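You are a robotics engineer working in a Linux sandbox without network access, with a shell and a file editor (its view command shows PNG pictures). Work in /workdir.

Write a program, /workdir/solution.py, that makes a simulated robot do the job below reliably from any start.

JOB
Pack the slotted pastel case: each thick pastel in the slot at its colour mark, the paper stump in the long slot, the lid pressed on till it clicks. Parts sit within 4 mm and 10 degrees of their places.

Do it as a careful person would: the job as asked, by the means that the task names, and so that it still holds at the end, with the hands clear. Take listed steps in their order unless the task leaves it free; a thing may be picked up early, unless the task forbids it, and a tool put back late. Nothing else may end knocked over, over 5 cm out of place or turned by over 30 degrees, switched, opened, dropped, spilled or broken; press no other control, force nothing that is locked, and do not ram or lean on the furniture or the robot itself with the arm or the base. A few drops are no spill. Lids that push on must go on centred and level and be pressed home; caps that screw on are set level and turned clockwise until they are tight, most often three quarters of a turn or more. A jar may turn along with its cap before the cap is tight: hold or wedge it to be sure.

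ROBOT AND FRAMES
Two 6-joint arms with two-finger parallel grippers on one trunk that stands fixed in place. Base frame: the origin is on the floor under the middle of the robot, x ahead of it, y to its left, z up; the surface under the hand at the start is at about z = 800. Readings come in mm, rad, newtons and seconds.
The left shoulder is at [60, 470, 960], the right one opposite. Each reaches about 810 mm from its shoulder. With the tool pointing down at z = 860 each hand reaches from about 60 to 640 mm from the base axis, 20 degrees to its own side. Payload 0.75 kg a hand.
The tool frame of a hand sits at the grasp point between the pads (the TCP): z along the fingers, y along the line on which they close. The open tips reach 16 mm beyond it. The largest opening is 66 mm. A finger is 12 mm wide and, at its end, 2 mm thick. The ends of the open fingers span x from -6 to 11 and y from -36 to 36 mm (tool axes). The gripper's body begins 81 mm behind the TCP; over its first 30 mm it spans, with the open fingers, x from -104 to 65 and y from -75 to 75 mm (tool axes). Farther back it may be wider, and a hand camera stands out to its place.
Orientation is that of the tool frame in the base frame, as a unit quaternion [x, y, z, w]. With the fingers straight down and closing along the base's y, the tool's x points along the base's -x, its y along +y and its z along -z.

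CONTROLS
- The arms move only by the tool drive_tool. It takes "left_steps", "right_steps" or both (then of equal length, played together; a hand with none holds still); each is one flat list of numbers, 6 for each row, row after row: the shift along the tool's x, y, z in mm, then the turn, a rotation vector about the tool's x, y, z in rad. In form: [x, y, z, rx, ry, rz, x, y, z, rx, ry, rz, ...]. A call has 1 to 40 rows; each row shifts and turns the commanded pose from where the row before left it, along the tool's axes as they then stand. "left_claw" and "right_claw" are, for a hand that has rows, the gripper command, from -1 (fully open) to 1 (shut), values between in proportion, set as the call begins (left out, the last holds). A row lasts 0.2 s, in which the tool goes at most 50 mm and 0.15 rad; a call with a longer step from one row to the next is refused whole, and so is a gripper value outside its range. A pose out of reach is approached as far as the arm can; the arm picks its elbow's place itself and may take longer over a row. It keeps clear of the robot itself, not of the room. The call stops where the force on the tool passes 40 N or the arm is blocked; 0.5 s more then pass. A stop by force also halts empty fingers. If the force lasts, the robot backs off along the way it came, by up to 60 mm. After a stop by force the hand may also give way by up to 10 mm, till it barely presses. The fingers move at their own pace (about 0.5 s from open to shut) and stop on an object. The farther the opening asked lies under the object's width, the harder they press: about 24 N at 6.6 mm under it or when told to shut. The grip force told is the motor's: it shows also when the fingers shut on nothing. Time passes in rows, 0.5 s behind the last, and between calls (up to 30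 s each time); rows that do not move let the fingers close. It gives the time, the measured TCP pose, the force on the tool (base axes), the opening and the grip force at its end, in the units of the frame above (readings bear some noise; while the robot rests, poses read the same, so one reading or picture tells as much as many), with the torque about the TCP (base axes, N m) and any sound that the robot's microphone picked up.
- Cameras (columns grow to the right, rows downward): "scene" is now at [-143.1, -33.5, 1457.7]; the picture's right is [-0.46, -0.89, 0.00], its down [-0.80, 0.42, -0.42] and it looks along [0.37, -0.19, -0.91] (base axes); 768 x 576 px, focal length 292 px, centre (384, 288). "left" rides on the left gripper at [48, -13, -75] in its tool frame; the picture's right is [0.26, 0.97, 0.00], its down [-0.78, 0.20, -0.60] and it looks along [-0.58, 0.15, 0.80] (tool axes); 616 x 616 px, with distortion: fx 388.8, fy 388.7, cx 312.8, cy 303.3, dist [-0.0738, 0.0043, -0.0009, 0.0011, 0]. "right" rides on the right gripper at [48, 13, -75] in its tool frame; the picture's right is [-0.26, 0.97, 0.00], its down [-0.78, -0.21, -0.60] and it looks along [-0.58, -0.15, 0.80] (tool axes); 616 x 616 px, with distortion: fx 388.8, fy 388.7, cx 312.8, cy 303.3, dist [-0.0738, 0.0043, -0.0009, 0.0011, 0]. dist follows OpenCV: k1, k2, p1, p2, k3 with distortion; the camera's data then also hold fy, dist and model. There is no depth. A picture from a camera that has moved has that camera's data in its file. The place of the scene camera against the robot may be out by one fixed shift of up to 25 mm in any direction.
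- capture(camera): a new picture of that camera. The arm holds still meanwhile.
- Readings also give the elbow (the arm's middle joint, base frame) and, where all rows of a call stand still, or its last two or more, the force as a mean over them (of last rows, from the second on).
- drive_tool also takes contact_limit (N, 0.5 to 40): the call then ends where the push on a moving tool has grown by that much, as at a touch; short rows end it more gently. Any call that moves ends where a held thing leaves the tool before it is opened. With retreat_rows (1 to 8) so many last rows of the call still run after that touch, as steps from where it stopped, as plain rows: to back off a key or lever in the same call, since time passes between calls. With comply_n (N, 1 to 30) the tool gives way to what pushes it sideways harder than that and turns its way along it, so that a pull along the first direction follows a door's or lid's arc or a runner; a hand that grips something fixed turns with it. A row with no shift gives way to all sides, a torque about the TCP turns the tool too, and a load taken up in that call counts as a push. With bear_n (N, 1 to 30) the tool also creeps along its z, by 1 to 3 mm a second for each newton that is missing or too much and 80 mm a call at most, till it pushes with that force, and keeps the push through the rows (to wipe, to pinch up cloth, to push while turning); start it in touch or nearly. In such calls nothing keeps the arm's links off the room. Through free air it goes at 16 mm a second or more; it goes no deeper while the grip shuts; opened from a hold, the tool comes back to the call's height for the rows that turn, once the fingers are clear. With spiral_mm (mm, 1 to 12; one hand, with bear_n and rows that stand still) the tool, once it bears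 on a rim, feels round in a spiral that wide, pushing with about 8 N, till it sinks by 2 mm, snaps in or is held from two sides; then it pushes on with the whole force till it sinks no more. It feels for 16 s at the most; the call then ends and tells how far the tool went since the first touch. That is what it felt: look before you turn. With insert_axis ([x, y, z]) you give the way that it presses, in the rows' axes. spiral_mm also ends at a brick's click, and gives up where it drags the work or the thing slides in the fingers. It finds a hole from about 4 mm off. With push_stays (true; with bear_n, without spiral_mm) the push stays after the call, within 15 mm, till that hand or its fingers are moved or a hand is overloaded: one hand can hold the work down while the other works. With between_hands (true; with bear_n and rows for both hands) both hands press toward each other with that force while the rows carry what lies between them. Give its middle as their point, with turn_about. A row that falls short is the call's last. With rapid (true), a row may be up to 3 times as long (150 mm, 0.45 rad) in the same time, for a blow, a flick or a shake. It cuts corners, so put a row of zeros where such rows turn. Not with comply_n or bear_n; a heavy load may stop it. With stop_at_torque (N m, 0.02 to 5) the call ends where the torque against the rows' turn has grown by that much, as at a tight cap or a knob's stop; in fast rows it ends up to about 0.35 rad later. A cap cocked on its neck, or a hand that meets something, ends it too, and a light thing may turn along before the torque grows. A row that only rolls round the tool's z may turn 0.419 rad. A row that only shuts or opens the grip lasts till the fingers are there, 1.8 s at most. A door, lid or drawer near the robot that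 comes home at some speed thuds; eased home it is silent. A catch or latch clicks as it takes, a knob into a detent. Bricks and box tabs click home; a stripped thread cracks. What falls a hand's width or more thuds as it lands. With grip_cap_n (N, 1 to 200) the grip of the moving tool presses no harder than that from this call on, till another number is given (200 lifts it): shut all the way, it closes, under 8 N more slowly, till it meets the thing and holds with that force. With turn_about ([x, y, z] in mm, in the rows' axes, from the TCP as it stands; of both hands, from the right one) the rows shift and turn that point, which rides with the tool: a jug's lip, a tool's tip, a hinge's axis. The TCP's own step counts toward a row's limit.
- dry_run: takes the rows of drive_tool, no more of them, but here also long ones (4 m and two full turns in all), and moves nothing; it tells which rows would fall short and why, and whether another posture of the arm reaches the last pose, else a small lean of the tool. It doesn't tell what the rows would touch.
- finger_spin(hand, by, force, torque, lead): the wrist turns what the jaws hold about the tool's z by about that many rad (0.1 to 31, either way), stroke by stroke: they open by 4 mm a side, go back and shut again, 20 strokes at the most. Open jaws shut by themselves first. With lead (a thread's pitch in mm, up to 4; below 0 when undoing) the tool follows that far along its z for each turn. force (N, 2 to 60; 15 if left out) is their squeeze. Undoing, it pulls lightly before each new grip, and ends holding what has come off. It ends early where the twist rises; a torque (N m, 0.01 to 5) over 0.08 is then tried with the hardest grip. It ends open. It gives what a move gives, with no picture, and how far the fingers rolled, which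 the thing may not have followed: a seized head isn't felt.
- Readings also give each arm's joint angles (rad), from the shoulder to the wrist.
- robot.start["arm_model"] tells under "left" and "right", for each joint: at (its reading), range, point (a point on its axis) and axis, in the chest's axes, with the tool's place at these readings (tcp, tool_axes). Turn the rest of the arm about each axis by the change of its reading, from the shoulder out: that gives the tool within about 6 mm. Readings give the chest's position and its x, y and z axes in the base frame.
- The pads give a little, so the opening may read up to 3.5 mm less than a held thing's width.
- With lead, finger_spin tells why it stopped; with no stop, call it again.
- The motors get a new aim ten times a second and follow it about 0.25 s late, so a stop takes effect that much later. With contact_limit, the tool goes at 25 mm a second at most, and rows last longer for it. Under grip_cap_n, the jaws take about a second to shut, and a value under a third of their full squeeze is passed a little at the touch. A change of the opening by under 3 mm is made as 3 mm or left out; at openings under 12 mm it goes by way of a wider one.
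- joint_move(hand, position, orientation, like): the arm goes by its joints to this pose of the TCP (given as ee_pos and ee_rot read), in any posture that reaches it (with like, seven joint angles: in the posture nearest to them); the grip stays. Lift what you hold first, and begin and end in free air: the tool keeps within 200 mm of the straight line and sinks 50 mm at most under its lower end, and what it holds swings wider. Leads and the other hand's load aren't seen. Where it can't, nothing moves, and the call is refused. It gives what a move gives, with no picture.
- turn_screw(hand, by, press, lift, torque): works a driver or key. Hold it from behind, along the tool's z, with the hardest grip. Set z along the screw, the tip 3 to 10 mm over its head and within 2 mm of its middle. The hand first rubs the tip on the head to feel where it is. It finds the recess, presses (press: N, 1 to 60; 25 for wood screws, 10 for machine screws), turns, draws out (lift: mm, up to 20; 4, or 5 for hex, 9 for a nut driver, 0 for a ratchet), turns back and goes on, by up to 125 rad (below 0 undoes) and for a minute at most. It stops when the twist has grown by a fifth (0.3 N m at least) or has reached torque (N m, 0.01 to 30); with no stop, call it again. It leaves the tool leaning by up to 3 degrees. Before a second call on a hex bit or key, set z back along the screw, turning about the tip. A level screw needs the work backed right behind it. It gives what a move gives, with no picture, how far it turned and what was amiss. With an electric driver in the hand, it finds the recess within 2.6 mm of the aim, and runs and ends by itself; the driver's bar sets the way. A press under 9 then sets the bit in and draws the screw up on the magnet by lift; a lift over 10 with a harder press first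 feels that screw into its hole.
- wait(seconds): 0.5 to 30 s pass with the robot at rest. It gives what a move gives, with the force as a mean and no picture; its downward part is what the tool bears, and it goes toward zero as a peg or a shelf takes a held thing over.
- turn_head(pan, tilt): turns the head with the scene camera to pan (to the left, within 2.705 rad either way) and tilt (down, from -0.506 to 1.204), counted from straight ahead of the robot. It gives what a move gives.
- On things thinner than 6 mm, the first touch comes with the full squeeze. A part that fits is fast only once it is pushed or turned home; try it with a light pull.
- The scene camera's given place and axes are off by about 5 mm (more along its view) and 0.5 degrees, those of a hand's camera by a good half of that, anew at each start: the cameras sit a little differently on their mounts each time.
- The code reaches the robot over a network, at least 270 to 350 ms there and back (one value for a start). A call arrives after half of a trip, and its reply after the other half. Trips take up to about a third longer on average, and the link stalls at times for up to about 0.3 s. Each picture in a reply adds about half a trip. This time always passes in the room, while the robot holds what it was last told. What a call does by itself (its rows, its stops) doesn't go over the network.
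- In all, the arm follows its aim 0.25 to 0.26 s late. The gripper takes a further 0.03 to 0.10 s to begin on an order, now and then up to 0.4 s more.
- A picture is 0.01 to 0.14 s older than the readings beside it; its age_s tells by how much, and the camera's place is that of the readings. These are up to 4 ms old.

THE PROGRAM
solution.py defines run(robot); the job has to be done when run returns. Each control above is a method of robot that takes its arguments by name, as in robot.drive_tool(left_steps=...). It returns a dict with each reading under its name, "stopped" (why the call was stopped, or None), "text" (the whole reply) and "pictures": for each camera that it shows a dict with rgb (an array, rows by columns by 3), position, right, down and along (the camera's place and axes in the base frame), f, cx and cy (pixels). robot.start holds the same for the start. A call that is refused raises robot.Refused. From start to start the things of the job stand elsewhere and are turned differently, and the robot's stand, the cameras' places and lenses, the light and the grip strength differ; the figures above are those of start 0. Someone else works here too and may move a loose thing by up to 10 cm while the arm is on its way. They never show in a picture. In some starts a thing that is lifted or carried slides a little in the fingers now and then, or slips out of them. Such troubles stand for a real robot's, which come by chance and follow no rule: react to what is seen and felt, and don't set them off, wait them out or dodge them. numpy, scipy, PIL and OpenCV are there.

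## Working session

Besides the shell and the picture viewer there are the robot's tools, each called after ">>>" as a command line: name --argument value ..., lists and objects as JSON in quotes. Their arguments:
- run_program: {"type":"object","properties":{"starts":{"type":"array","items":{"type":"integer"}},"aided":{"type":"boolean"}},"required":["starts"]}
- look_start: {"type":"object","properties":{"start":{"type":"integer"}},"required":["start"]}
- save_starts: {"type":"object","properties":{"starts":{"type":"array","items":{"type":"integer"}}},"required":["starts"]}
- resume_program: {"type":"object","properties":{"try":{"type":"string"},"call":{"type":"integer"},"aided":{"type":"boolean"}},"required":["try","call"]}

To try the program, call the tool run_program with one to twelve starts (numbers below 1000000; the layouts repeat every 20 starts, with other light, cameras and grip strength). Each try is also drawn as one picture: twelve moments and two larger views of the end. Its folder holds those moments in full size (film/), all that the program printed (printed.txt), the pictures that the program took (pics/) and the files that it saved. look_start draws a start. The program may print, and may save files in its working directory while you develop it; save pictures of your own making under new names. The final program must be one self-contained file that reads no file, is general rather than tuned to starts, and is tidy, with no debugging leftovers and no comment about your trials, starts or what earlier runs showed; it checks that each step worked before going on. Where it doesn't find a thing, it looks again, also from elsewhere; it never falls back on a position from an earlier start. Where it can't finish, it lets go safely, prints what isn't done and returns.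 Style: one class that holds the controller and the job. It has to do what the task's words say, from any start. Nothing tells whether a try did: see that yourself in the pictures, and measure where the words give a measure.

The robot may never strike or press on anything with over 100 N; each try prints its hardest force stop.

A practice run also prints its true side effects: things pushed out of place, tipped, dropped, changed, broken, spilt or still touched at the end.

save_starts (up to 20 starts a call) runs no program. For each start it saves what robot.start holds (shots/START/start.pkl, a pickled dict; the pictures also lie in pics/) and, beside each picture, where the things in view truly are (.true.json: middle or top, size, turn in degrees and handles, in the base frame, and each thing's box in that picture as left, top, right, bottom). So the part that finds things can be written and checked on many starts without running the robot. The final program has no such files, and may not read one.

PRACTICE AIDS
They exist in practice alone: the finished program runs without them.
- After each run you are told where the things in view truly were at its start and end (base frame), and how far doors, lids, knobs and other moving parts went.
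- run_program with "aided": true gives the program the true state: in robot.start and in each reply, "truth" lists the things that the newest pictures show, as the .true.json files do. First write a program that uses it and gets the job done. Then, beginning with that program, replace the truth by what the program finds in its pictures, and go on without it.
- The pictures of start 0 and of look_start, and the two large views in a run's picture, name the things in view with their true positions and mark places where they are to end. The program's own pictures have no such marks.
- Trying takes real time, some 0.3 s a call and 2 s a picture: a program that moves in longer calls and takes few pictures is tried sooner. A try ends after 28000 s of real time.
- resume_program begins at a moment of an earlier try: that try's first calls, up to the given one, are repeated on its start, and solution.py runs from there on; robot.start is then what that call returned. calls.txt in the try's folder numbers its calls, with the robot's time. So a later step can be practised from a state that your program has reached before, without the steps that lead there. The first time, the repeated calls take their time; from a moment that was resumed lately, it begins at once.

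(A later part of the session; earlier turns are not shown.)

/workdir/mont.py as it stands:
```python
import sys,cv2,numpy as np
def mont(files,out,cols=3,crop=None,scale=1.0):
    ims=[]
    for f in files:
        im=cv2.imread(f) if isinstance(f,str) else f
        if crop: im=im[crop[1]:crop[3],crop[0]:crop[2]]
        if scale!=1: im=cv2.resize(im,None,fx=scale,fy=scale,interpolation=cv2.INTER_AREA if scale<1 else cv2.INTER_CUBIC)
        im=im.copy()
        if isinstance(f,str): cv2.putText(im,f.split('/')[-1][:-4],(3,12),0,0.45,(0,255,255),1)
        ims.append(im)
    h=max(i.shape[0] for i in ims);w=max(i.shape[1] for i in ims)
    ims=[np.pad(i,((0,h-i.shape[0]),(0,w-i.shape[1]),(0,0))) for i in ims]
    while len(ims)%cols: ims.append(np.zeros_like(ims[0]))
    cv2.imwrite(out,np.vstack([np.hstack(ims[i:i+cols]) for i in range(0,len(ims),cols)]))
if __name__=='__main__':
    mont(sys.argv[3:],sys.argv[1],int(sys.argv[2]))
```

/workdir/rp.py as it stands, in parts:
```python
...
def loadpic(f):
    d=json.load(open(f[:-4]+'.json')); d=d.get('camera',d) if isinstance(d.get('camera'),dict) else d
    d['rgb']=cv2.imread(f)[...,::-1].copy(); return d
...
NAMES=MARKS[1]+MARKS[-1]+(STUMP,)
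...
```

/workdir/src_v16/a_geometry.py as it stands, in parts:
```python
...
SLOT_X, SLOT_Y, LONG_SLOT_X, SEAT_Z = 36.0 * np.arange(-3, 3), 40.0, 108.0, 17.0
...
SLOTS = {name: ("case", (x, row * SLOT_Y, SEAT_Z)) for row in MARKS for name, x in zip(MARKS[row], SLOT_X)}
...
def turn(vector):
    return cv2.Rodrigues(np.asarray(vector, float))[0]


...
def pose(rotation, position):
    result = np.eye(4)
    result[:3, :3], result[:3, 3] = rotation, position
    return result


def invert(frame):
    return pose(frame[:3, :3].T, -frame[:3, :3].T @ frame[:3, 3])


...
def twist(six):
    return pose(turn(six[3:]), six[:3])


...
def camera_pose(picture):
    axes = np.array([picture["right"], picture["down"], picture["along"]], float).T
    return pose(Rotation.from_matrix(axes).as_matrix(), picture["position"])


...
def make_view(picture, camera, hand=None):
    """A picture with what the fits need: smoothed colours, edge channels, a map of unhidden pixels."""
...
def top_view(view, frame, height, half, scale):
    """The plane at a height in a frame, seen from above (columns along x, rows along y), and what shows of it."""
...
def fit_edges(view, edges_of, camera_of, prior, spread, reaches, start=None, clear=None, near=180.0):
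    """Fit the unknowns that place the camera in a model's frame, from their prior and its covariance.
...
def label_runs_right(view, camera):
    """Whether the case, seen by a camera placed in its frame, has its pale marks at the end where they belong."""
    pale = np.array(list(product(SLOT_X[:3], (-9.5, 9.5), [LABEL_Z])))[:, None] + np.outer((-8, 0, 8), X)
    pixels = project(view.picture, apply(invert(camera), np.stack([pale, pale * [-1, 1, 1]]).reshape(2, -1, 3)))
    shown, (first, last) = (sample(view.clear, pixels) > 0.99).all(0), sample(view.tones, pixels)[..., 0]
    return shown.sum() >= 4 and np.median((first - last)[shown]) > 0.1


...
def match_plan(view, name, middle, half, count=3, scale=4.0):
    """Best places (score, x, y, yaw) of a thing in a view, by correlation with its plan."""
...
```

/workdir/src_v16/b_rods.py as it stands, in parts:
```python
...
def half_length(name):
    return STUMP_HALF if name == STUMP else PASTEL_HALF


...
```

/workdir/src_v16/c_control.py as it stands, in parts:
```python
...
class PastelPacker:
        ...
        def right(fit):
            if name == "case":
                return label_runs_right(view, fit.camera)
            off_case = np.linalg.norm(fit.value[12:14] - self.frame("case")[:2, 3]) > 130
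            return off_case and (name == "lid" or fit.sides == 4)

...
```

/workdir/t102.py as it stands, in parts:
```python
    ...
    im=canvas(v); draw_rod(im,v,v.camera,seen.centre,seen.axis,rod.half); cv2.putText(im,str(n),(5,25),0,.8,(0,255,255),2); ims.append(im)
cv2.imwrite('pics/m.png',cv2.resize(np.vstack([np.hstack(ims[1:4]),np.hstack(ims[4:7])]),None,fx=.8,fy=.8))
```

>>> run_program --starts '[221,223,229,230,231,232,233,234,236,239,240,247]' --aided false

```text
start 221: the program ran to its end; ended at 1419 s after 816 calls; force stops 0; side effects: none; picture: runs/018_start221/film.png
truly, at the start (base frame, mm): slotted pastel case middle [431.0, -140.0, 810.0], turned -84.0 degrees; thick cream pastel middle [358.0, 107.0, 814.0], turned -9.0 degrees; thick yellow pastel middle [456.0, 249.0, 814.0], turned -9.0 degrees; thick pink pastel middle [431.0, 95.0, 814.0], turned -9.0 degrees; thick orange pastel middle [383.0, 261.0, 814.0], turned -9.0 degrees; thick red pastel middle [377.0, 223.0, 814.0], turned -9.0 degrees; thick brown pastel middle [330.0, 150.0, 814.0], turned 176.0 degrees; thick white pastel middle [443.0, 172.0, 814.0], turned -9.0 degrees; thick grey pastel middle [450.0, 211.0, 814.0], turned -9.0 degrees; thick teal pastel middle [370.0, 184.0, 814.0], turned -9.0 degrees; thick blue pastel middle [352.0, 69.0, 814.0], turned -9.0 degrees; thick purple pastel middle [437.0, 134.0, 814.0], turned -9.0 degrees; thick black pastel middle [425.0, 57.0, 814.0], turned -9.0 degrees; thick paper stump middle [426.0, 296.0, 814.0], turned -9.0 degrees; pastel case lid middle [416.0, -467.0, 821.0], turned 100.0 degrees; ribbed sorting board middle [407.0, 178.0, 805.0], turned -99.0 degrees
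truly, at the end (base frame, mm): slotted pastel case middle [431.0, -141.0, 810.0], turned -84.0 degrees; pastel case lid middle [431.0, -141.0, 838.0], turned 96.0 degrees; ribbed sorting board middle [407.0, 176.0, 805.0], turned -100.0 degrees; cream pastel middle [588.0, -374.0, 807.0], turned -52.0 degrees; graphite stick middle [571.0, -141.0, 803.0], turned 122.0 degrees; blank pastel card middle [655.0, 295.0, 803.0], turned -88.0 degrees; oak moulding sample middle [580.0, -95.0, 805.0], turned 108.0 degrees; sunset painting middle [681.0, -352.0, 808.0], turned -63.0 degrees; walnut moulding sample middle [626.0, -99.0, 805.0], turned 108.0 degrees; blending stump middle [625.0, 71.0, 805.0], turned -6.0 degrees; microfibre cloth middle [680.0, 523.0, 811.0], its own corners [[598.0, 601.0, 803.0], [596.0, 590.0, 809.0], [584.0, 584.0, 812.0], [605.0, 602.0, 820.0]], 27% lying open; sanding block middle [672.0, -104.0, 810.0], turned -89.0 degrees; fixative pump middle [720.0, 125.0, 996.0], slid to -0.0 (shut 0.0, open 6.0)
truly, parts that move: fixative pump slides from 0 (shut) to 6 (open) mm: -0 at the start, -0 to -0 on the way, -0 at the end
The case is packed and shut.

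start 223: the program ran to its end; ended at 2818 s after 1461 calls; force stops 0; side effects: stump was pushed out of place; picture: runs/018_start223/film.png
truly, at the start (base frame, mm): slotted pastel case middle [491.0, -133.0, 810.0], turned -93.0 degrees; thick cream pastel middle [443.0, 114.0, 814.0], turned 11.0 degrees; thick yellow pastel middle [486.0, 282.0, 814.0], turned 11.0 degrees; thick pink pastel middle [515.0, 128.0, 814.0], turned 11.0 degrees; thick orange pastel middle [414.0, 268.0, 814.0], turned 11.0 degrees; thick red pastel middle [421.0, 229.0, 814.0], turned 11.0 degrees; thick brown pastel middle [435.0, 153.0, 814.0], turned 11.0 degrees; thick white pastel middle [500.0, 205.0, 814.0], turned 11.0 degrees; thick grey pastel middle [493.0, 243.0, 814.0], turned 11.0 degrees; thick teal pastel middle [428.0, 191.0, 814.0], turned 11.0 degrees; thick blue pastel middle [450.0, 76.0, 814.0], turned 11.0 degrees; thick purple pastel middle [508.0, 166.0, 814.0], turned 11.0 degrees; thick black pastel middle [522.0, 90.0, 814.0], turned 11.0 degrees; thick paper stump middle [442.0, 315.0, 814.0], turned 11.0 degrees; pastel case lid middle [479.0, -444.0, 821.0], turned -101.0 degrees; ribbed sorting board middle [464.0, 198.0, 805.0], turned -79.0 degrees
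truly, at the end (base frame, mm): slotted pastel case middle [491.0, -132.0, 810.0], turned -93.0 degrees; thick cream pastel middle [457.0, -24.0, 817.0], turned -4.0 degrees; thick yellow pastel middle [457.0, -60.0, 817.0], turned -3.0 degrees; thick pink pastel middle [454.0, -94.0, 817.0], turned -3.0 degrees; thick orange pastel middle [451.0, -129.0, 817.0], turned -4.0 degrees; thick red pastel middle [449.0, -167.0, 818.0], turned -3.0 degrees; thick brown pastel middle [448.0, -203.0, 818.0], turned 0.0 degrees; pastel case lid middle [491.0, -132.0, 838.0], turned -93.0 degrees; ribbed sorting board middle [463.0, 196.0, 805.0], turned -80.0 degrees; cream pastel middle [638.0, -374.0, 807.0], turned -52.0 degrees; blank pastel card middle [705.0, 295.0, 803.0], turned -88.0 degrees; oak moulding sample middle [630.0, -95.0, 805.0], turned 108.0 degrees
Setback: the black pastel does not seem to lie in its slot.
Setback: the black pastel has got out of reach.
Setback: the left hand missed the black pastel.
Setback: the right hand missed the black pastel.
Setback: the cream pastel has slid too far to be handed over.
The case is packed and shut.

start 229: the program ran to its end; ended at 1491 s after 871 calls; force stops 1, the hardest at 47 N; side effects: none; picture: runs/018_start229/film.png
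truly, at the start (base frame, mm): slotted pastel case middle [534.0, -107.0, 810.0], turned -93.0 degrees; thick cream pastel middle [453.0, 158.0, 814.0], turned -4.0 degrees; thick yellow pastel middle [538.0, 309.0, 814.0], turned -4.0 degrees; thick pink pastel middle [598.0, 147.0, 808.0], turned 79.0 degrees; thick orange pastel middle [465.0, 314.0, 814.0], turned -4.0 degrees; thick red pastel middle [461.0, 275.0, 814.0], turned -4.0 degrees; thick brown pastel middle [456.0, 198.0, 814.0], turned -4.0 degrees; thick white pastel middle [532.0, 231.0, 814.0], turned -4.0 degrees; thick grey pastel middle [535.0, 270.0, 814.0], turned -4.0 degrees; thick teal pastel middle [458.0, 236.0, 814.0], turned -4.0 degrees; thick blue pastel middle [429.0, 85.0, 811.0], turned -66.0 degrees; thick purple pastel middle [530.0, 192.0, 814.0], turned -4.0 degrees; thick black pastel middle [524.0, 114.0, 814.0], turned -4.0 degrees; thick paper stump middle [504.0, 352.0, 814.0], turned -4.0 degrees; pastel case lid middle [528.0, -414.0, 821.0], turned -94.0 degrees; ribbed sorting board middle [495.0, 234.0, 805.0], turned -94.0 degrees
truly, at the end (base frame, mm): slotted pastel case middle [532.0, -111.0, 810.0], turned -93.0 degrees; thick cream pastel middle [498.0, 0.0, 817.0], turned -3.0 degrees; thick yellow pastel middle [497.0, -37.0, 817.0], turned -4.0 degrees; thick pink pastel middle [495.0, -71.0, 817.0], turned -1.0 degrees; thick orange pastel middle [491.0, -107.0, 817.0], turned -1.0 degrees; thick red pastel middle [491.0, -148.0, 818.0], turned -3.0 degrees; thick brown pastel middle [488.0, -181.0, 818.0], turned -1.0 degrees; pastel case lid middle [532.0, -111.0, 838.0], turned -93.0 degrees; ribbed sorting board middle [496.0, 236.0, 805.0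], turned -94.0 degrees; cream pastel middle [688.0, -324.0, 807.0], turned -52.0 degrees
The case is packed and shut.

start 230: the program ran to its end; ended at 1872 s after 1081 calls; force stops 0; side effects: none; picture: runs/018_start230/film.png
truly, at the start (base frame, mm): slotted pastel case middle [435.0, -138.0, 810.0], turned -97.0 degrees; thick cream pastel middle [342.0, 110.0, 814.0], turned -2.0 degrees; thick yellow pastel middle [421.0, 263.0, 814.0], turned -2.0 degrees; thick pink pastel middle [416.0, 107.0, 814.0], turned -2.0 degrees; thick orange pastel middle [348.0, 266.0, 814.0], turned -2.0 degrees; thick red pastel middle [346.0, 227.0, 814.0], turned -2.0 degrees; thick brown pastel middle [343.0, 149.0, 814.0], turned -2.0 degrees; thick white pastel middle [498.0, 111.0, 808.0], turned 85.0 degrees; thick grey pastel middle [420.0, 224.0, 814.0], turned -2.0 degrees; thick teal pastel middle [344.0, 188.0, 814.0], turned -2.0 degrees; thick blue pastel middle [340.0, 71.0, 814.0], turned -2.0 degrees; thick purple pastel middle [417.0, 146.0, 814.0], turned -2.0 degrees; thick black pastel middle [414.0, 68.0, 814.0], turned -2.0 degrees; thick paper stump middle [386.0, 306.0, 814.0], turned -2.0 degrees; pastel case lid middle [402.0, -463.0, 821.0], turned -87.0 degrees; ribbed sorting board middle [381.0, 187.0, 805.0], turned -92.0 degrees
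truly, at the end (base frame, mm): slotted pastel case middle [435.0, -138.0, 810.0], turned -97.0 degrees; thick yellow pastel middle [404.0, -63.0, 817.0], turned -6.0 degrees; thick pink pastel middle [399.0, -98.0, 817.0], turned -7.0 degrees; thick orange pastel middle [395.0, -134.0, 817.0], turned -7.0 degrees; thick red pastel middle [391.0, -169.0, 817.0], turned -7.0 degrees; thick brown pastel middle [386.0, -204.0, 818.0], turned -3.0 degrees; pastel case lid middle [435.0, -138.0, 838.0], turned -97.0 degrees; ribbed sorting board middle [380.0, 185.0, 805.0], turned -94.0 degrees; cream pastel middle [588.0, -374.0, 807.0], turned -52.0 degrees; graphite stick middle [571.0, -141.0, 803.0], turned 122.0 degrees; oak moulding sample middle [580.0, -95.0, 805.0], turned 108.0 degrees; blank pastel card middle [655.0, 295.0, 803.0], turned -88.0 degrees; sunset painting middle [681.0, -352.0, 808.0], turned -63.0 degrees; walnut moulding sample middle [626.0, -99.0, 805.0], turned 108.0 degrees; microfibre cloth middle [680.0, 523.0, 811.0], its own corners [[598.0, 601.0, 803.0], [596.0, 590.0, 809.0], [584.0, 584.0, 812.0], [605.0, 602.0, 820.0]], 27% lying open; blending stump middle [625.0, 71.0, 805.0], turned -6.0 degrees
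Setback: not everything is in its slot.
Setback: the left hand missed the cream pastel.
Setback: the left hand missed the cream pastel.
The case is packed and shut.

start 231: the program ran to its end; ended at 1334 s after 765 calls; force stops 0; side effects: none; picture: runs/018_start231/film.png
truly, at the start (base frame, mm): slotted pastel case middle [488.0, -161.0, 810.0], turned -98.0 degrees; thick cream pastel middle [393.0, 102.0, 814.0], turned 0.0 degrees; thick yellow pastel middle [466.0, 258.0, 814.0], turned 0.0 degrees; thick pink pastel middle [467.0, 102.0, 814.0], turned 0.0 degrees; thick orange pastel middle [392.0, 258.0, 814.0], turned 0.0 degrees; thick red pastel middle [392.0, 219.0, 814.0], turned 0.0 degrees; thick brown pastel middle [392.0, 141.0, 814.0], turned 0.0 degrees; thick white pastel middle [466.0, 180.0, 814.0], turned 0.0 degrees; thick grey pastel middle [466.0, 219.0, 814.0], turned 0.0 degrees; thick teal pastel middle [392.0, 180.0, 814.0], turned 0.0 degrees; thick blue pastel middle [393.0, 63.0, 814.0], turned 0.0 degrees; thick purple pastel middle [467.0, 141.0, 814.0], turned 0.0 degrees; thick black pastel middle [489.0, 31.0, 808.0], turned 178.0 degrees; thick paper stump middle [429.0, 299.0, 814.0], turned 0.0 degrees; pastel case lid middle [490.0, -460.0, 821.0], turned -90.0 degrees; ribbed sorting board middle [429.0, 180.0, 805.0], turned -90.0 degrees
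truly, at the end (base frame, mm): slotted pastel case middle [488.0, -161.0, 810.0], turned -98.0 degrees; thick cream pastel middle [464.0, -47.0, 817.0], turned -9.0 degrees; thick yellow pastel middle [459.0, -83.0, 817.0], turned -3.0 degrees; thick pink pastel middle [452.0, -121.0, 817.0], turned -7.0 degrees; thick orange pastel middle [449.0, -156.0, 817.0], turned -6.0 degrees; thick red pastel middle [444.0, -190.0, 817.0], turned -8.0 degrees; thick brown pastel middle [437.0, -225.0, 818.0], turned -5.0 degrees; pastel case lid middle [488.0, -161.0, 838.0], turned -98.0 degrees; ribbed sorting board middle [430.0, 176.0, 805.0], turned -90.0 degrees; cream pastel middle [638.0, -374.0, 807.0], turned -52.0 degrees; blank pastel card middle [705.0, 295.0, 803.0], turned -88.0 degrees; oak moulding sample middle [630.0, -95.0, 805.0], turned 108.0 degrees; sunset painting middle [731.0, -352.0, 808.0], turned -63.0 degrees
The case is packed and shut.

start 232: the program ran to its end; ended at 1259 s after 708 calls; force stops 0; side effects: none; picture: runs/018_start232/film.png
truly, at the start (base frame, mm): slotted pastel case middle [402.0, -106.0, 810.0], turned 84.0 degrees; thick cream pastel middle [373.0, 137.0, 814.0], turned 0.0 degrees; thick yellow pastel middle [500.0, 289.0, 811.0], turned -4.0 degrees; thick pink pastel middle [447.0, 137.0, 814.0], turned 0.0 degrees; thick orange pastel middle [373.0, 293.0, 814.0], turned 0.0 degrees; thick red pastel middle [373.0, 254.0, 814.0], turned 0.0 degrees; thick brown pastel middle [373.0, 176.0, 814.0], turned 0.0 degrees; thick white pastel middle [447.0, 215.0, 814.0], turned 0.0 degrees; thick grey pastel middle [447.0, 254.0, 814.0], turned 0.0 degrees; thick teal pastel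 middle [323.0, 220.0, 808.0], turned -99.0 degrees; thick blue pastel middle [373.0, 98.0, 814.0], turned 0.0 degrees; thick purple pastel middle [447.0, 176.0, 814.0], turned 0.0 degrees; thick black pastel middle [500.0, 80.0, 808.0], turned -118.0 degrees; thick paper stump middle [410.0, 334.0, 814.0], turned 0.0 degrees; pastel case lid middle [430.0, -417.0, 821.0], turned -86.0 degrees; ribbed sorting board middle [410.0, 215.0, 805.0], turned -90.0 degrees
truly, at the end (base frame, mm): slotted pastel case middle [402.0, -106.0, 810.0], turned 84.0 degrees; thick grey pastel middle [355.0, -174.0, 817.0], turned -4.0 degrees; thick teal pastel middle [359.0, -137.0, 817.0], turned 173.0 degrees; thick blue pastel middle [364.0, -99.0, 817.0], turned -6.0 degrees; thick purple pastel middle [368.0, -64.0, 817.0], turned -9.0 degrees; thick black pastel middle [370.0, -31.0, 818.0], turned 171.0 degrees; pastel case lid middle [402.0, -106.0, 838.0], turned -96.0 degrees; ribbed sorting board middle [412.0, 213.0, 805.0], turned -90.0 degrees; cream pastel middle [588.0, -324.0, 807.0], turned -52.0 degrees; blank pastel card middle [655.0, 345.0, 803.0], turned -88.0 degrees; graphite stick middle [571.0, -91.0, 803.0], turned 122.0 degrees; sunset painting middle [681.0, -302.0, 808.0], turned -63.0 degrees; blending stump middle [625.0, 121.0, 805.0], turned -6.0 degrees; oak moulding sample middle [580.0, -45.0, 805.0], turned 108.0 degrees; pencil middle [640.0, 95.0, 804.0], turned 3.0 degrees; fixative pump middle [720.0, 175.0, 996.0], slid to -0.0 (shut 0.0, open 6.0)
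truly, parts that move: fixative pump slides from 0 (shut) to 6 (open) mm: -0 at the start, -0 to -0 on the way, -0 at the end
The case is packed and shut.

start 233: the program ran to its end; ended at 1363 s after 785 calls; force stops 0; side effects: none; picture: runs/018_start233/film.png
truly, at the start (base frame, mm): slotted pastel case middle [438.0, -205.0, 810.0], turned -93.0 degrees; thick cream pastel middle [337.0, 31.0, 814.0], turned 0.0 degrees; thick yellow pastel middle [411.0, 187.0, 814.0], turned 0.0 degrees; thick pink pastel middle [494.0, 57.0, 808.0], turned 94.0 degrees; thick orange pastel middle [337.0, 187.0, 814.0], turned 0.0 degrees; thick red pastel middle [337.0, 148.0, 814.0], turned 0.0 degrees; thick brown pastel middle [337.0, 70.0, 814.0], turned 0.0 degrees; thick white pastel middle [411.0, 109.0, 814.0], turned 0.0 degrees; thick grey pastel middle [411.0, 148.0, 814.0], turned 0.0 degrees; thick teal pastel middle [337.0, 109.0, 814.0], turned 0.0 degrees; thick blue pastel middle [337.0, -8.0, 814.0], turned 0.0 degrees; thick purple pastel middle [411.0, 70.0, 814.0], turned 0.0 degrees; thick black pastel middle [495.0, -15.0, 808.0], turned 91.0 degrees; thick paper stump middle [374.0, 228.0, 814.0], turned 0.0 degrees; pastel case lid middle [420.0, -519.0, 821.0], turned -82.0 degrees; ribbed sorting board middle [374.0, 109.0, 805.0], turned -90.0 degrees
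truly, at the end (base frame, mm): slotted pastel case middle [439.0, -205.0, 810.0], turned -93.0 degrees; thick cream pastel middle [404.0, -96.0, 817.0], turned -1.0 degrees; thick yellow pastel middle [403.0, -133.0, 817.0], turned -3.0 degrees; thick pink pastel middle [399.0, -169.0, 817.0], turned 178.0 degrees; thick orange pastel middle [399.0, -203.0, 817.0], turned -2.0 degrees; thick red pastel middle [399.0, -237.0, 817.0], turned -4.0 degrees; thick brown pastel middle [395.0, -276.0, 818.0], turned -4.0 degrees; pastel case lid middle [439.0, -205.0, 838.0], turned -93.0 degrees; ribbed sorting board middle [374.0, 110.0, 805.0], turned -90.0 degrees; cream pastel middle [588.0, -424.0, 807.0], turned -52.0 degrees; oak moulding sample middle [580.0, -145.0, 805.0], turned 108.0 degrees; blank pastel card middle [655.0, 245.0, 803.0], turned -88.0 degrees; walnut moulding sample middle [626.0, -149.0, 805.0], turned 108.0 degrees; sunset painting middle [681.0, -402.0, 808.0], turned -63.0 degrees; microfibre cloth middle [680.0, 473.0, 811.0], its own corners [[598.0, 551.0, 803.0], [596.0, 540.0, 809.0], [584.0, 534.0, 812.0], [605.0, 552.0, 820.0]], 27% lying open; sanding block middle [672.0, -154.0, 810.0], turned -89.0 degrees
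The case is packed and shut.

start 234: the program ran to its end; ended at 1295 s after 746 calls; force stops 0; side effects: none; picture: runs/018_start234/film.png
truly, at the start (base frame, mm): slotted pastel case middle [487.0, -195.0, 810.0], turned 86.0 degrees; thick cream pastel middle [450.0, 27.0, 814.0], turned 2.0 degrees; thick yellow pastel middle [517.0, 186.0, 814.0], turned 2.0 degrees; thick pink pastel middle [524.0, 30.0, 814.0], turned 2.0 degrees; thick orange pastel middle [443.0, 183.0, 814.0], turned 2.0 degrees; thick red pastel middle [445.0, 144.0, 814.0], turned 2.0 degrees; thick brown pastel middle [448.0, 66.0, 814.0], turned 2.0 degrees; thick white pastel middle [520.0, 108.0, 814.0], turned 2.0 degrees; thick grey pastel middle [519.0, 147.0, 814.0], turned 2.0 degrees; thick teal pastel middle [446.0, 105.0, 814.0], turned 2.0 degrees; thick blue pastel middle [451.0, -12.0, 814.0], turned 2.0 degrees; thick purple pastel middle [522.0, 69.0, 814.0], turned 2.0 degrees; thick black pastel middle [525.0, -9.0, 814.0], turned 2.0 degrees; thick paper stump middle [478.0, 225.0, 814.0], turned 2.0 degrees; pastel case lid middle [506.0, -502.0, 821.0], turned 84.0 degrees; ribbed sorting board middle [483.0, 106.0, 805.0], turned -88.0 degrees
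truly, at the end (base frame, mm): slotted pastel case middle [487.0, -195.0, 810.0], turned 86.0 degrees; thick grey pastel middle [443.0, -263.0, 817.0], turned -4.0 degrees; thick teal pastel middle [444.0, -228.0, 817.0], turned 0.0 degrees; thick blue pastel middle [446.0, -192.0, 817.0], turned -4.0 degrees; thick purple pastel middle [451.0, -158.0, 817.0], turned -5.0 degrees; thick black pastel middle [453.0, -120.0, 817.0], turned -3.0 degrees; pastel case lid middle [487.0, -195.0, 838.0], turned 86.0 degrees; ribbed sorting board middle [483.0, 107.0, 805.0], turned -88.0 degrees; graphite stick middle [671.0, -191.0, 803.0], turned 122.0 degrees; cream pastel middle [688.0, -424.0, 807.0], turned -52.0 degrees; oak moulding sample middle [680.0, -145.0, 805.0], turned 108.0 degrees
The case is packed and shut.

start 236: the program ran to its end; ended at 1504 s after 877 calls; force stops 0; side effects: none; picture: runs/018_start236/film.png
truly, at the start (base frame, mm): slotted pastel case middle [534.0, -44.0, 810.0], turned -83.0 degrees; thick cream pastel middle [470.0, 204.0, 814.0], turned 2.0 degrees; thick yellow pastel middle [600.0, 314.0, 808.0], turned 90.0 degrees; thick pink pastel middle [544.0, 207.0, 814.0], turned 2.0 degrees; thick orange pastel middle [466.0, 360.0, 814.0], turned 2.0 degrees; thick red pastel middle [467.0, 321.0, 814.0], turned 2.0 degrees; thick brown pastel middle [469.0, 243.0, 814.0], turned 2.0 degrees; thick white pastel middle [541.0, 285.0, 814.0], turned 2.0 degrees; thick grey pastel middle [541.0, 324.0, 814.0], turned 2.0 degrees; thick teal pastel middle [468.0, 282.0, 814.0], turned 2.0 degrees; thick blue pastel middle [471.0, 165.0, 814.0], turned 2.0 degrees; thick purple pastel middle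 [543.0, 245.0, 814.0], turned 2.0 degrees; thick black pastel middle [545.0, 168.0, 814.0], turned 2.0 degrees; thick paper stump middle [501.0, 402.0, 814.0], turned 2.0 degrees; pastel case lid middle [547.0, -356.0, 821.0], turned -92.0 degrees; graphite stick middle [671.0, -41.0, 803.0], turned 122.0 degrees
truly, at the end (base frame, mm): slotted pastel case middle [535.0, -44.0, 810.0], turned -83.0 degrees; pastel case lid middle [535.0, -44.0, 838.0], turned -83.0 degrees; ribbed sorting board middle [505.0, 279.0, 805.0], turned -88.0 degrees; cream pastel middle [688.0, -274.0, 807.0], turned -52.0 degrees
Setback: the lid does not show as it should in the fingers.
The case is packed and shut.

start 239: the program ran to its end; ended at 1492 s after 874 calls; force stops 0; side effects: none; picture: runs/018_start239/film.png
truly, at the start (base frame, mm): slotted pastel case middle [474.0, -155.0, 810.0], turned -95.0 degrees; thick cream pastel middle [442.0, 116.0, 814.0], turned 7.0 degrees; thick yellow pastel middle [495.0, 280.0, 814.0], turned 7.0 degrees; thick pink pastel middle [515.0, 125.0, 814.0], turned 7.0 degrees; thick orange pastel middle [422.0, 270.0, 814.0], turned 7.0 degrees; thick red pastel middle [427.0, 231.0, 814.0], turned 7.0 degrees; thick brown pastel middle [437.0, 154.0, 814.0], turned 7.0 degrees; thick white pastel middle [505.0, 203.0, 814.0], turned 7.0 degrees; thick grey pastel middle [500.0, 241.0, 814.0], turned 7.0 degrees; thick teal pastel middle [431.0, 193.0, 814.0], turned 7.0 degrees; thick blue pastel middle [447.0, 77.0, 814.0], turned 7.0 degrees; thick purple pastel middle [510.0, 164.0, 814.0], turned 7.0 degrees; thick black pastel middle [520.0, 86.0, 814.0], turned 7.0 degrees; thick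 paper stump middle [453.0, 316.0, 814.0], turned 7.0 degrees; pastel case lid middle [426.0, -453.0, 821.0], turned -89.0 degrees; ribbed sorting board middle [468.0, 198.0, 805.0], turned -83.0 degrees
truly, at the end (base frame, mm): slotted pastel case middle [474.0, -156.0, 810.0], turned -95.0 degrees; thick cream pastel middle [443.0, -46.0, 817.0], turned -6.0 degrees; thick yellow pastel middle [440.0, -78.0, 817.0], turned -3.0 degrees; thick pink pastel middle [436.0, -116.0, 817.0], turned -7.0 degrees; thick orange pastel middle [435.0, -150.0, 817.0], turned -6.0 degrees; thick red pastel middle [432.0, -186.0, 817.0], turned -7.0 degrees; thick brown pastel middle [426.0, -224.0, 818.0], turned -6.0 degrees; pastel case lid middle [474.0, -156.0, 838.0], turned -95.0 degrees; ribbed sorting board middle [468.0, 197.0, 805.0], turned -83.0 degrees; cream pastel middle [638.0, -374.0, 807.0], turned -52.0 degrees; graphite stick middle [621.0, -141.0, 803.0], turned 122.0 degrees; oak moulding sample middle [630.0, -95.0, 805.0], turned 108.0 degrees; blank pastel card middle [705.0, 295.0, 803.0], turned -88.0 degrees; sunset painting middle [731.0, -352.0, 808.0], turned -63.0 degrees
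The case is packed and shut.

start 240: the program ran to its end; ended at 1300 s after 749 calls; force stops 0; side effects: none; picture: runs/018_start240/film.png
truly, at the start (base frame, mm): slotted pastel case middle [388.0, -211.0, 810.0], turned -90.0 degrees; thick cream pastel middle [321.0, 39.0, 814.0], turned -6.0 degrees; thick yellow pastel middle [412.0, 186.0, 814.0], turned -6.0 degrees; thick pink pastel middle [395.0, 31.0, 814.0], turned -6.0 degrees; thick orange pastel middle [339.0, 194.0, 814.0], turned -6.0 degrees; thick red pastel middle [334.0, 155.0, 814.0], turned -6.0 degrees; thick brown pastel middle [326.0, 78.0, 814.0], turned -6.0 degrees; thick white pastel middle [403.0, 109.0, 814.0], turned -6.0 degrees; thick grey pastel middle [421.0, 147.0, 814.0], turned 177.0 degrees; thick teal pastel middle [330.0, 117.0, 814.0], turned -6.0 degrees; thick blue pastel middle [317.0, 0.0, 814.0], turned -6.0 degrees; thick purple pastel middle [399.0, 70.0, 814.0], turned -6.0 degrees; thick black pastel middle [390.0, -8.0, 814.0], turned -6.0 degrees; thick paper stump middle [380.0, 231.0, 814.0], turned -6.0 degrees; pastel case lid middle [355.0, -507.0, 821.0], turned -87.0 degrees; ribbed sorting board middle [367.0, 113.0, 805.0], turned -96.0 degrees
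truly, at the end (base frame, mm): slotted pastel case middle [388.0, -211.0, 810.0], turned -90.0 degrees; thick cream pastel middle [348.0, -103.0, 817.0], turned 2.0 degrees; thick pink pastel middle [349.0, -177.0, 817.0], turned 0.0 degrees; thick red pastel middle [349.0, -248.0, 817.0], turned 0.0 degrees; thick brown pastel middle [348.0, -282.0, 818.0], turned 2.0 degrees; pastel case lid middle [388.0, -211.0, 838.0], turned -90.0 degrees; ribbed sorting board middle [367.0, 110.0, 805.0], turned -96.0 degrees; cream pastel middle [538.0, -424.0, 807.0], turned -52.0 degrees; oak moulding sample middle [530.0, -145.0, 805.0], turned 108.0 degrees; blank pastel card middle [605.0, 245.0, 803.0], turned -88.0 degrees; walnut moulding sample middle [576.0, -149.0, 805.0], turned 108.0 degrees; sunset painting middle [631.0, -402.0, 808.0], turned -63.0 degrees; microfibre cloth middle [630.0, 473.0, 811.0], its own corners [[548.0, 551.0, 803.0], [546.0, 541.0, 809.0], [534.0, 535.0, 812.0], [555.0, 552.0, 820.0]], 27% lying open; sanding block middle [622.0, -154.0, 810.0], turned -89.0 degrees; blending stump middle [575.0, 21.0, 805.0], turned -6.0 degrees; fixative pump middle [670.0, 75.0, 996.0], slid to -0.0 (shut 0.0, open 6.0)
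truly, parts that move: fixative pump slides from 0 (shut) to 6 (open) mm: -0 at the start, -0 to -0 on the way, -0 at the end
The case is packed and shut.

start 247: the program ran to its end; ended at 1355 s after 772 calls; force stops 0; side effects: none; picture: runs/018_start247/film.png
truly, at the start (base frame, mm): slotted pastel case middle [443.0, -49.0, 810.0], turned -88.0 degrees; thick cream pastel middle [349.0, 203.0, 814.0], turned -6.0 degrees; thick yellow pastel middle [438.0, 351.0, 814.0], turned -6.0 degrees; thick pink pastel middle [418.0, 115.0, 808.0], turned 179.0 degrees; thick orange pastel middle [364.0, 358.0, 814.0], turned -6.0 degrees; thick red pastel middle [360.0, 319.0, 814.0], turned -6.0 degrees; thick brown pastel middle [352.0, 242.0, 814.0], turned -6.0 degrees; thick white pastel middle [430.0, 274.0, 814.0], turned -6.0 degrees; thick grey pastel middle [434.0, 312.0, 814.0], turned -6.0 degrees; thick teal pastel middle [356.0, 281.0, 814.0], turned -6.0 degrees; thick blue pastel middle [345.0, 164.0, 814.0], turned -6.0 degrees; thick purple pastel middle [426.0, 235.0, 814.0], turned -6.0 degrees; thick black pastel middle [418.0, 157.0, 814.0], turned -6.0 degrees; thick paper stump middle [405.0, 396.0, 814.0], turned -6.0 degrees; pastel case lid middle [417.0, -361.0, 821.0], turned 91.0 degrees; ribbed sorting board middle [393.0, 277.0, 805.0], turned -96.0 degrees
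truly, at the end (base frame, mm): slotted pastel case middle [443.0, -49.0, 810.0], turned -88.0 degrees; pastel case lid middle [443.0, -49.0, 838.0], turned 92.0 degrees; ribbed sorting board middle [393.0, 276.0, 805.0], turned -96.0 degrees; cream pastel middle [588.0, -274.0, 807.0], turned -52.0 degrees; blank pastel card middle [655.0, 395.0, 803.0], turned -88.0 degrees; blending stump middle [625.0, 171.0, 805.0], turned -6.0 degrees; sunset painting middle [681.0, -252.0, 808.0], turned -63.0 degrees; pencil middle [640.0, 145.0, 804.0], turned 3.0 degrees; fixative pump middle [720.0, 225.0, 996.0], slid to -0.0 (shut 0.0, open 6.0); fixative bottle middle [720.0, 225.0, 890.0], turned -90.0 degrees; terracotta pastel middle [722.0, -432.0, 811.0], turned -92.0 degrees; brown pastel middle [713.0, -472.0, 813.0], turned -119.0 degrees; oak moulding sample middle [580.0, 5.0, 805.0], turned 108.0 degrees
truly, parts that move: fixative pump slides from 0 (shut) to 6 (open) mm: -0 at the start, -0 to -0 on the way, -0 at the end
The case is packed and shut.
```

```bash
cd /workdir && cat > t106.py <<'EOF'
"""Rectified top view of the open case just before the lid is taken, for runs without a log."""
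from rp import *
import sys,glob
from multiprocessing import Pool
def fit_case(f):
    pic=loadpic(f); v=make_view(pic,camera_pose(pic)); c=v.camera; aim=c[:3,3]+c[:3,2]*(810-c[2,3])/c[2,2]
    best=None
    for _,x,y,yaw in match_plan(v,'case',np.r_[aim[:2],800.],(140,140),count=2):
        F=pose(turn(yaw*Z),[x,y,800])
        fit=fit_edges(v,case_edges,lambda a:invert(F@twist(a))@c,np.zeros(6),np.diag(np.square((12,12,12,.06,.06,.08))),(30,20,12,8,5,3))
        if label_runs_right(v,fit.camera) and (best is None or fit.count>best.count): best=fit
    return v,best
def job(d):
    fs=sorted(glob.glob(d+'/pics/*right.png'),key=lambda f:int(os.path.basename(f).split('_')[0]))
    for f in fs[::-1][14:24]:
        v,fit=fit_case(f)
        if fit and fit.sides==4 and fit.count>.7*fit.shown: break
    v.camera=fit.camera; k=2.2
    im=top_view(v,np.eye(4),SEAT_Z+3,(140,78),1/k)[0][::-1,:,::-1].clip(0,255).astype(np.uint8).copy()
    for n in NAMES:
        x,y,_=SLOTS[n][1]; h=half_length(n)
        for s in(-1,1): cv2.line(im,(int((x+140-13)*k),int((78-y-s*h)*k)),(int((x+140-9)*k),int((78-y-s*h)*k)),(0,255,0),1)
    cv2.putText(im,d[-3:]+' '+os.path.basename(f)[:4],(5,14),0,.5,(0,255,255),2); return im
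ds=sorted(glob.glob(f'runs/{sys.argv[1]}_*'))
with Pool(2) as p: ims=p.map(job,ds,1)
ims+=[0*ims[0]]*(-len(ims)%3)
cv2.imwrite('pics/m.png',np.vstack([np.hstack(ims[i:i+3]) for i in range(0,len(ims),3)]))
EOF
OMP_NUM_THREADS=1 timeout 570 python t106.py 018
```

```text
(no output)
```

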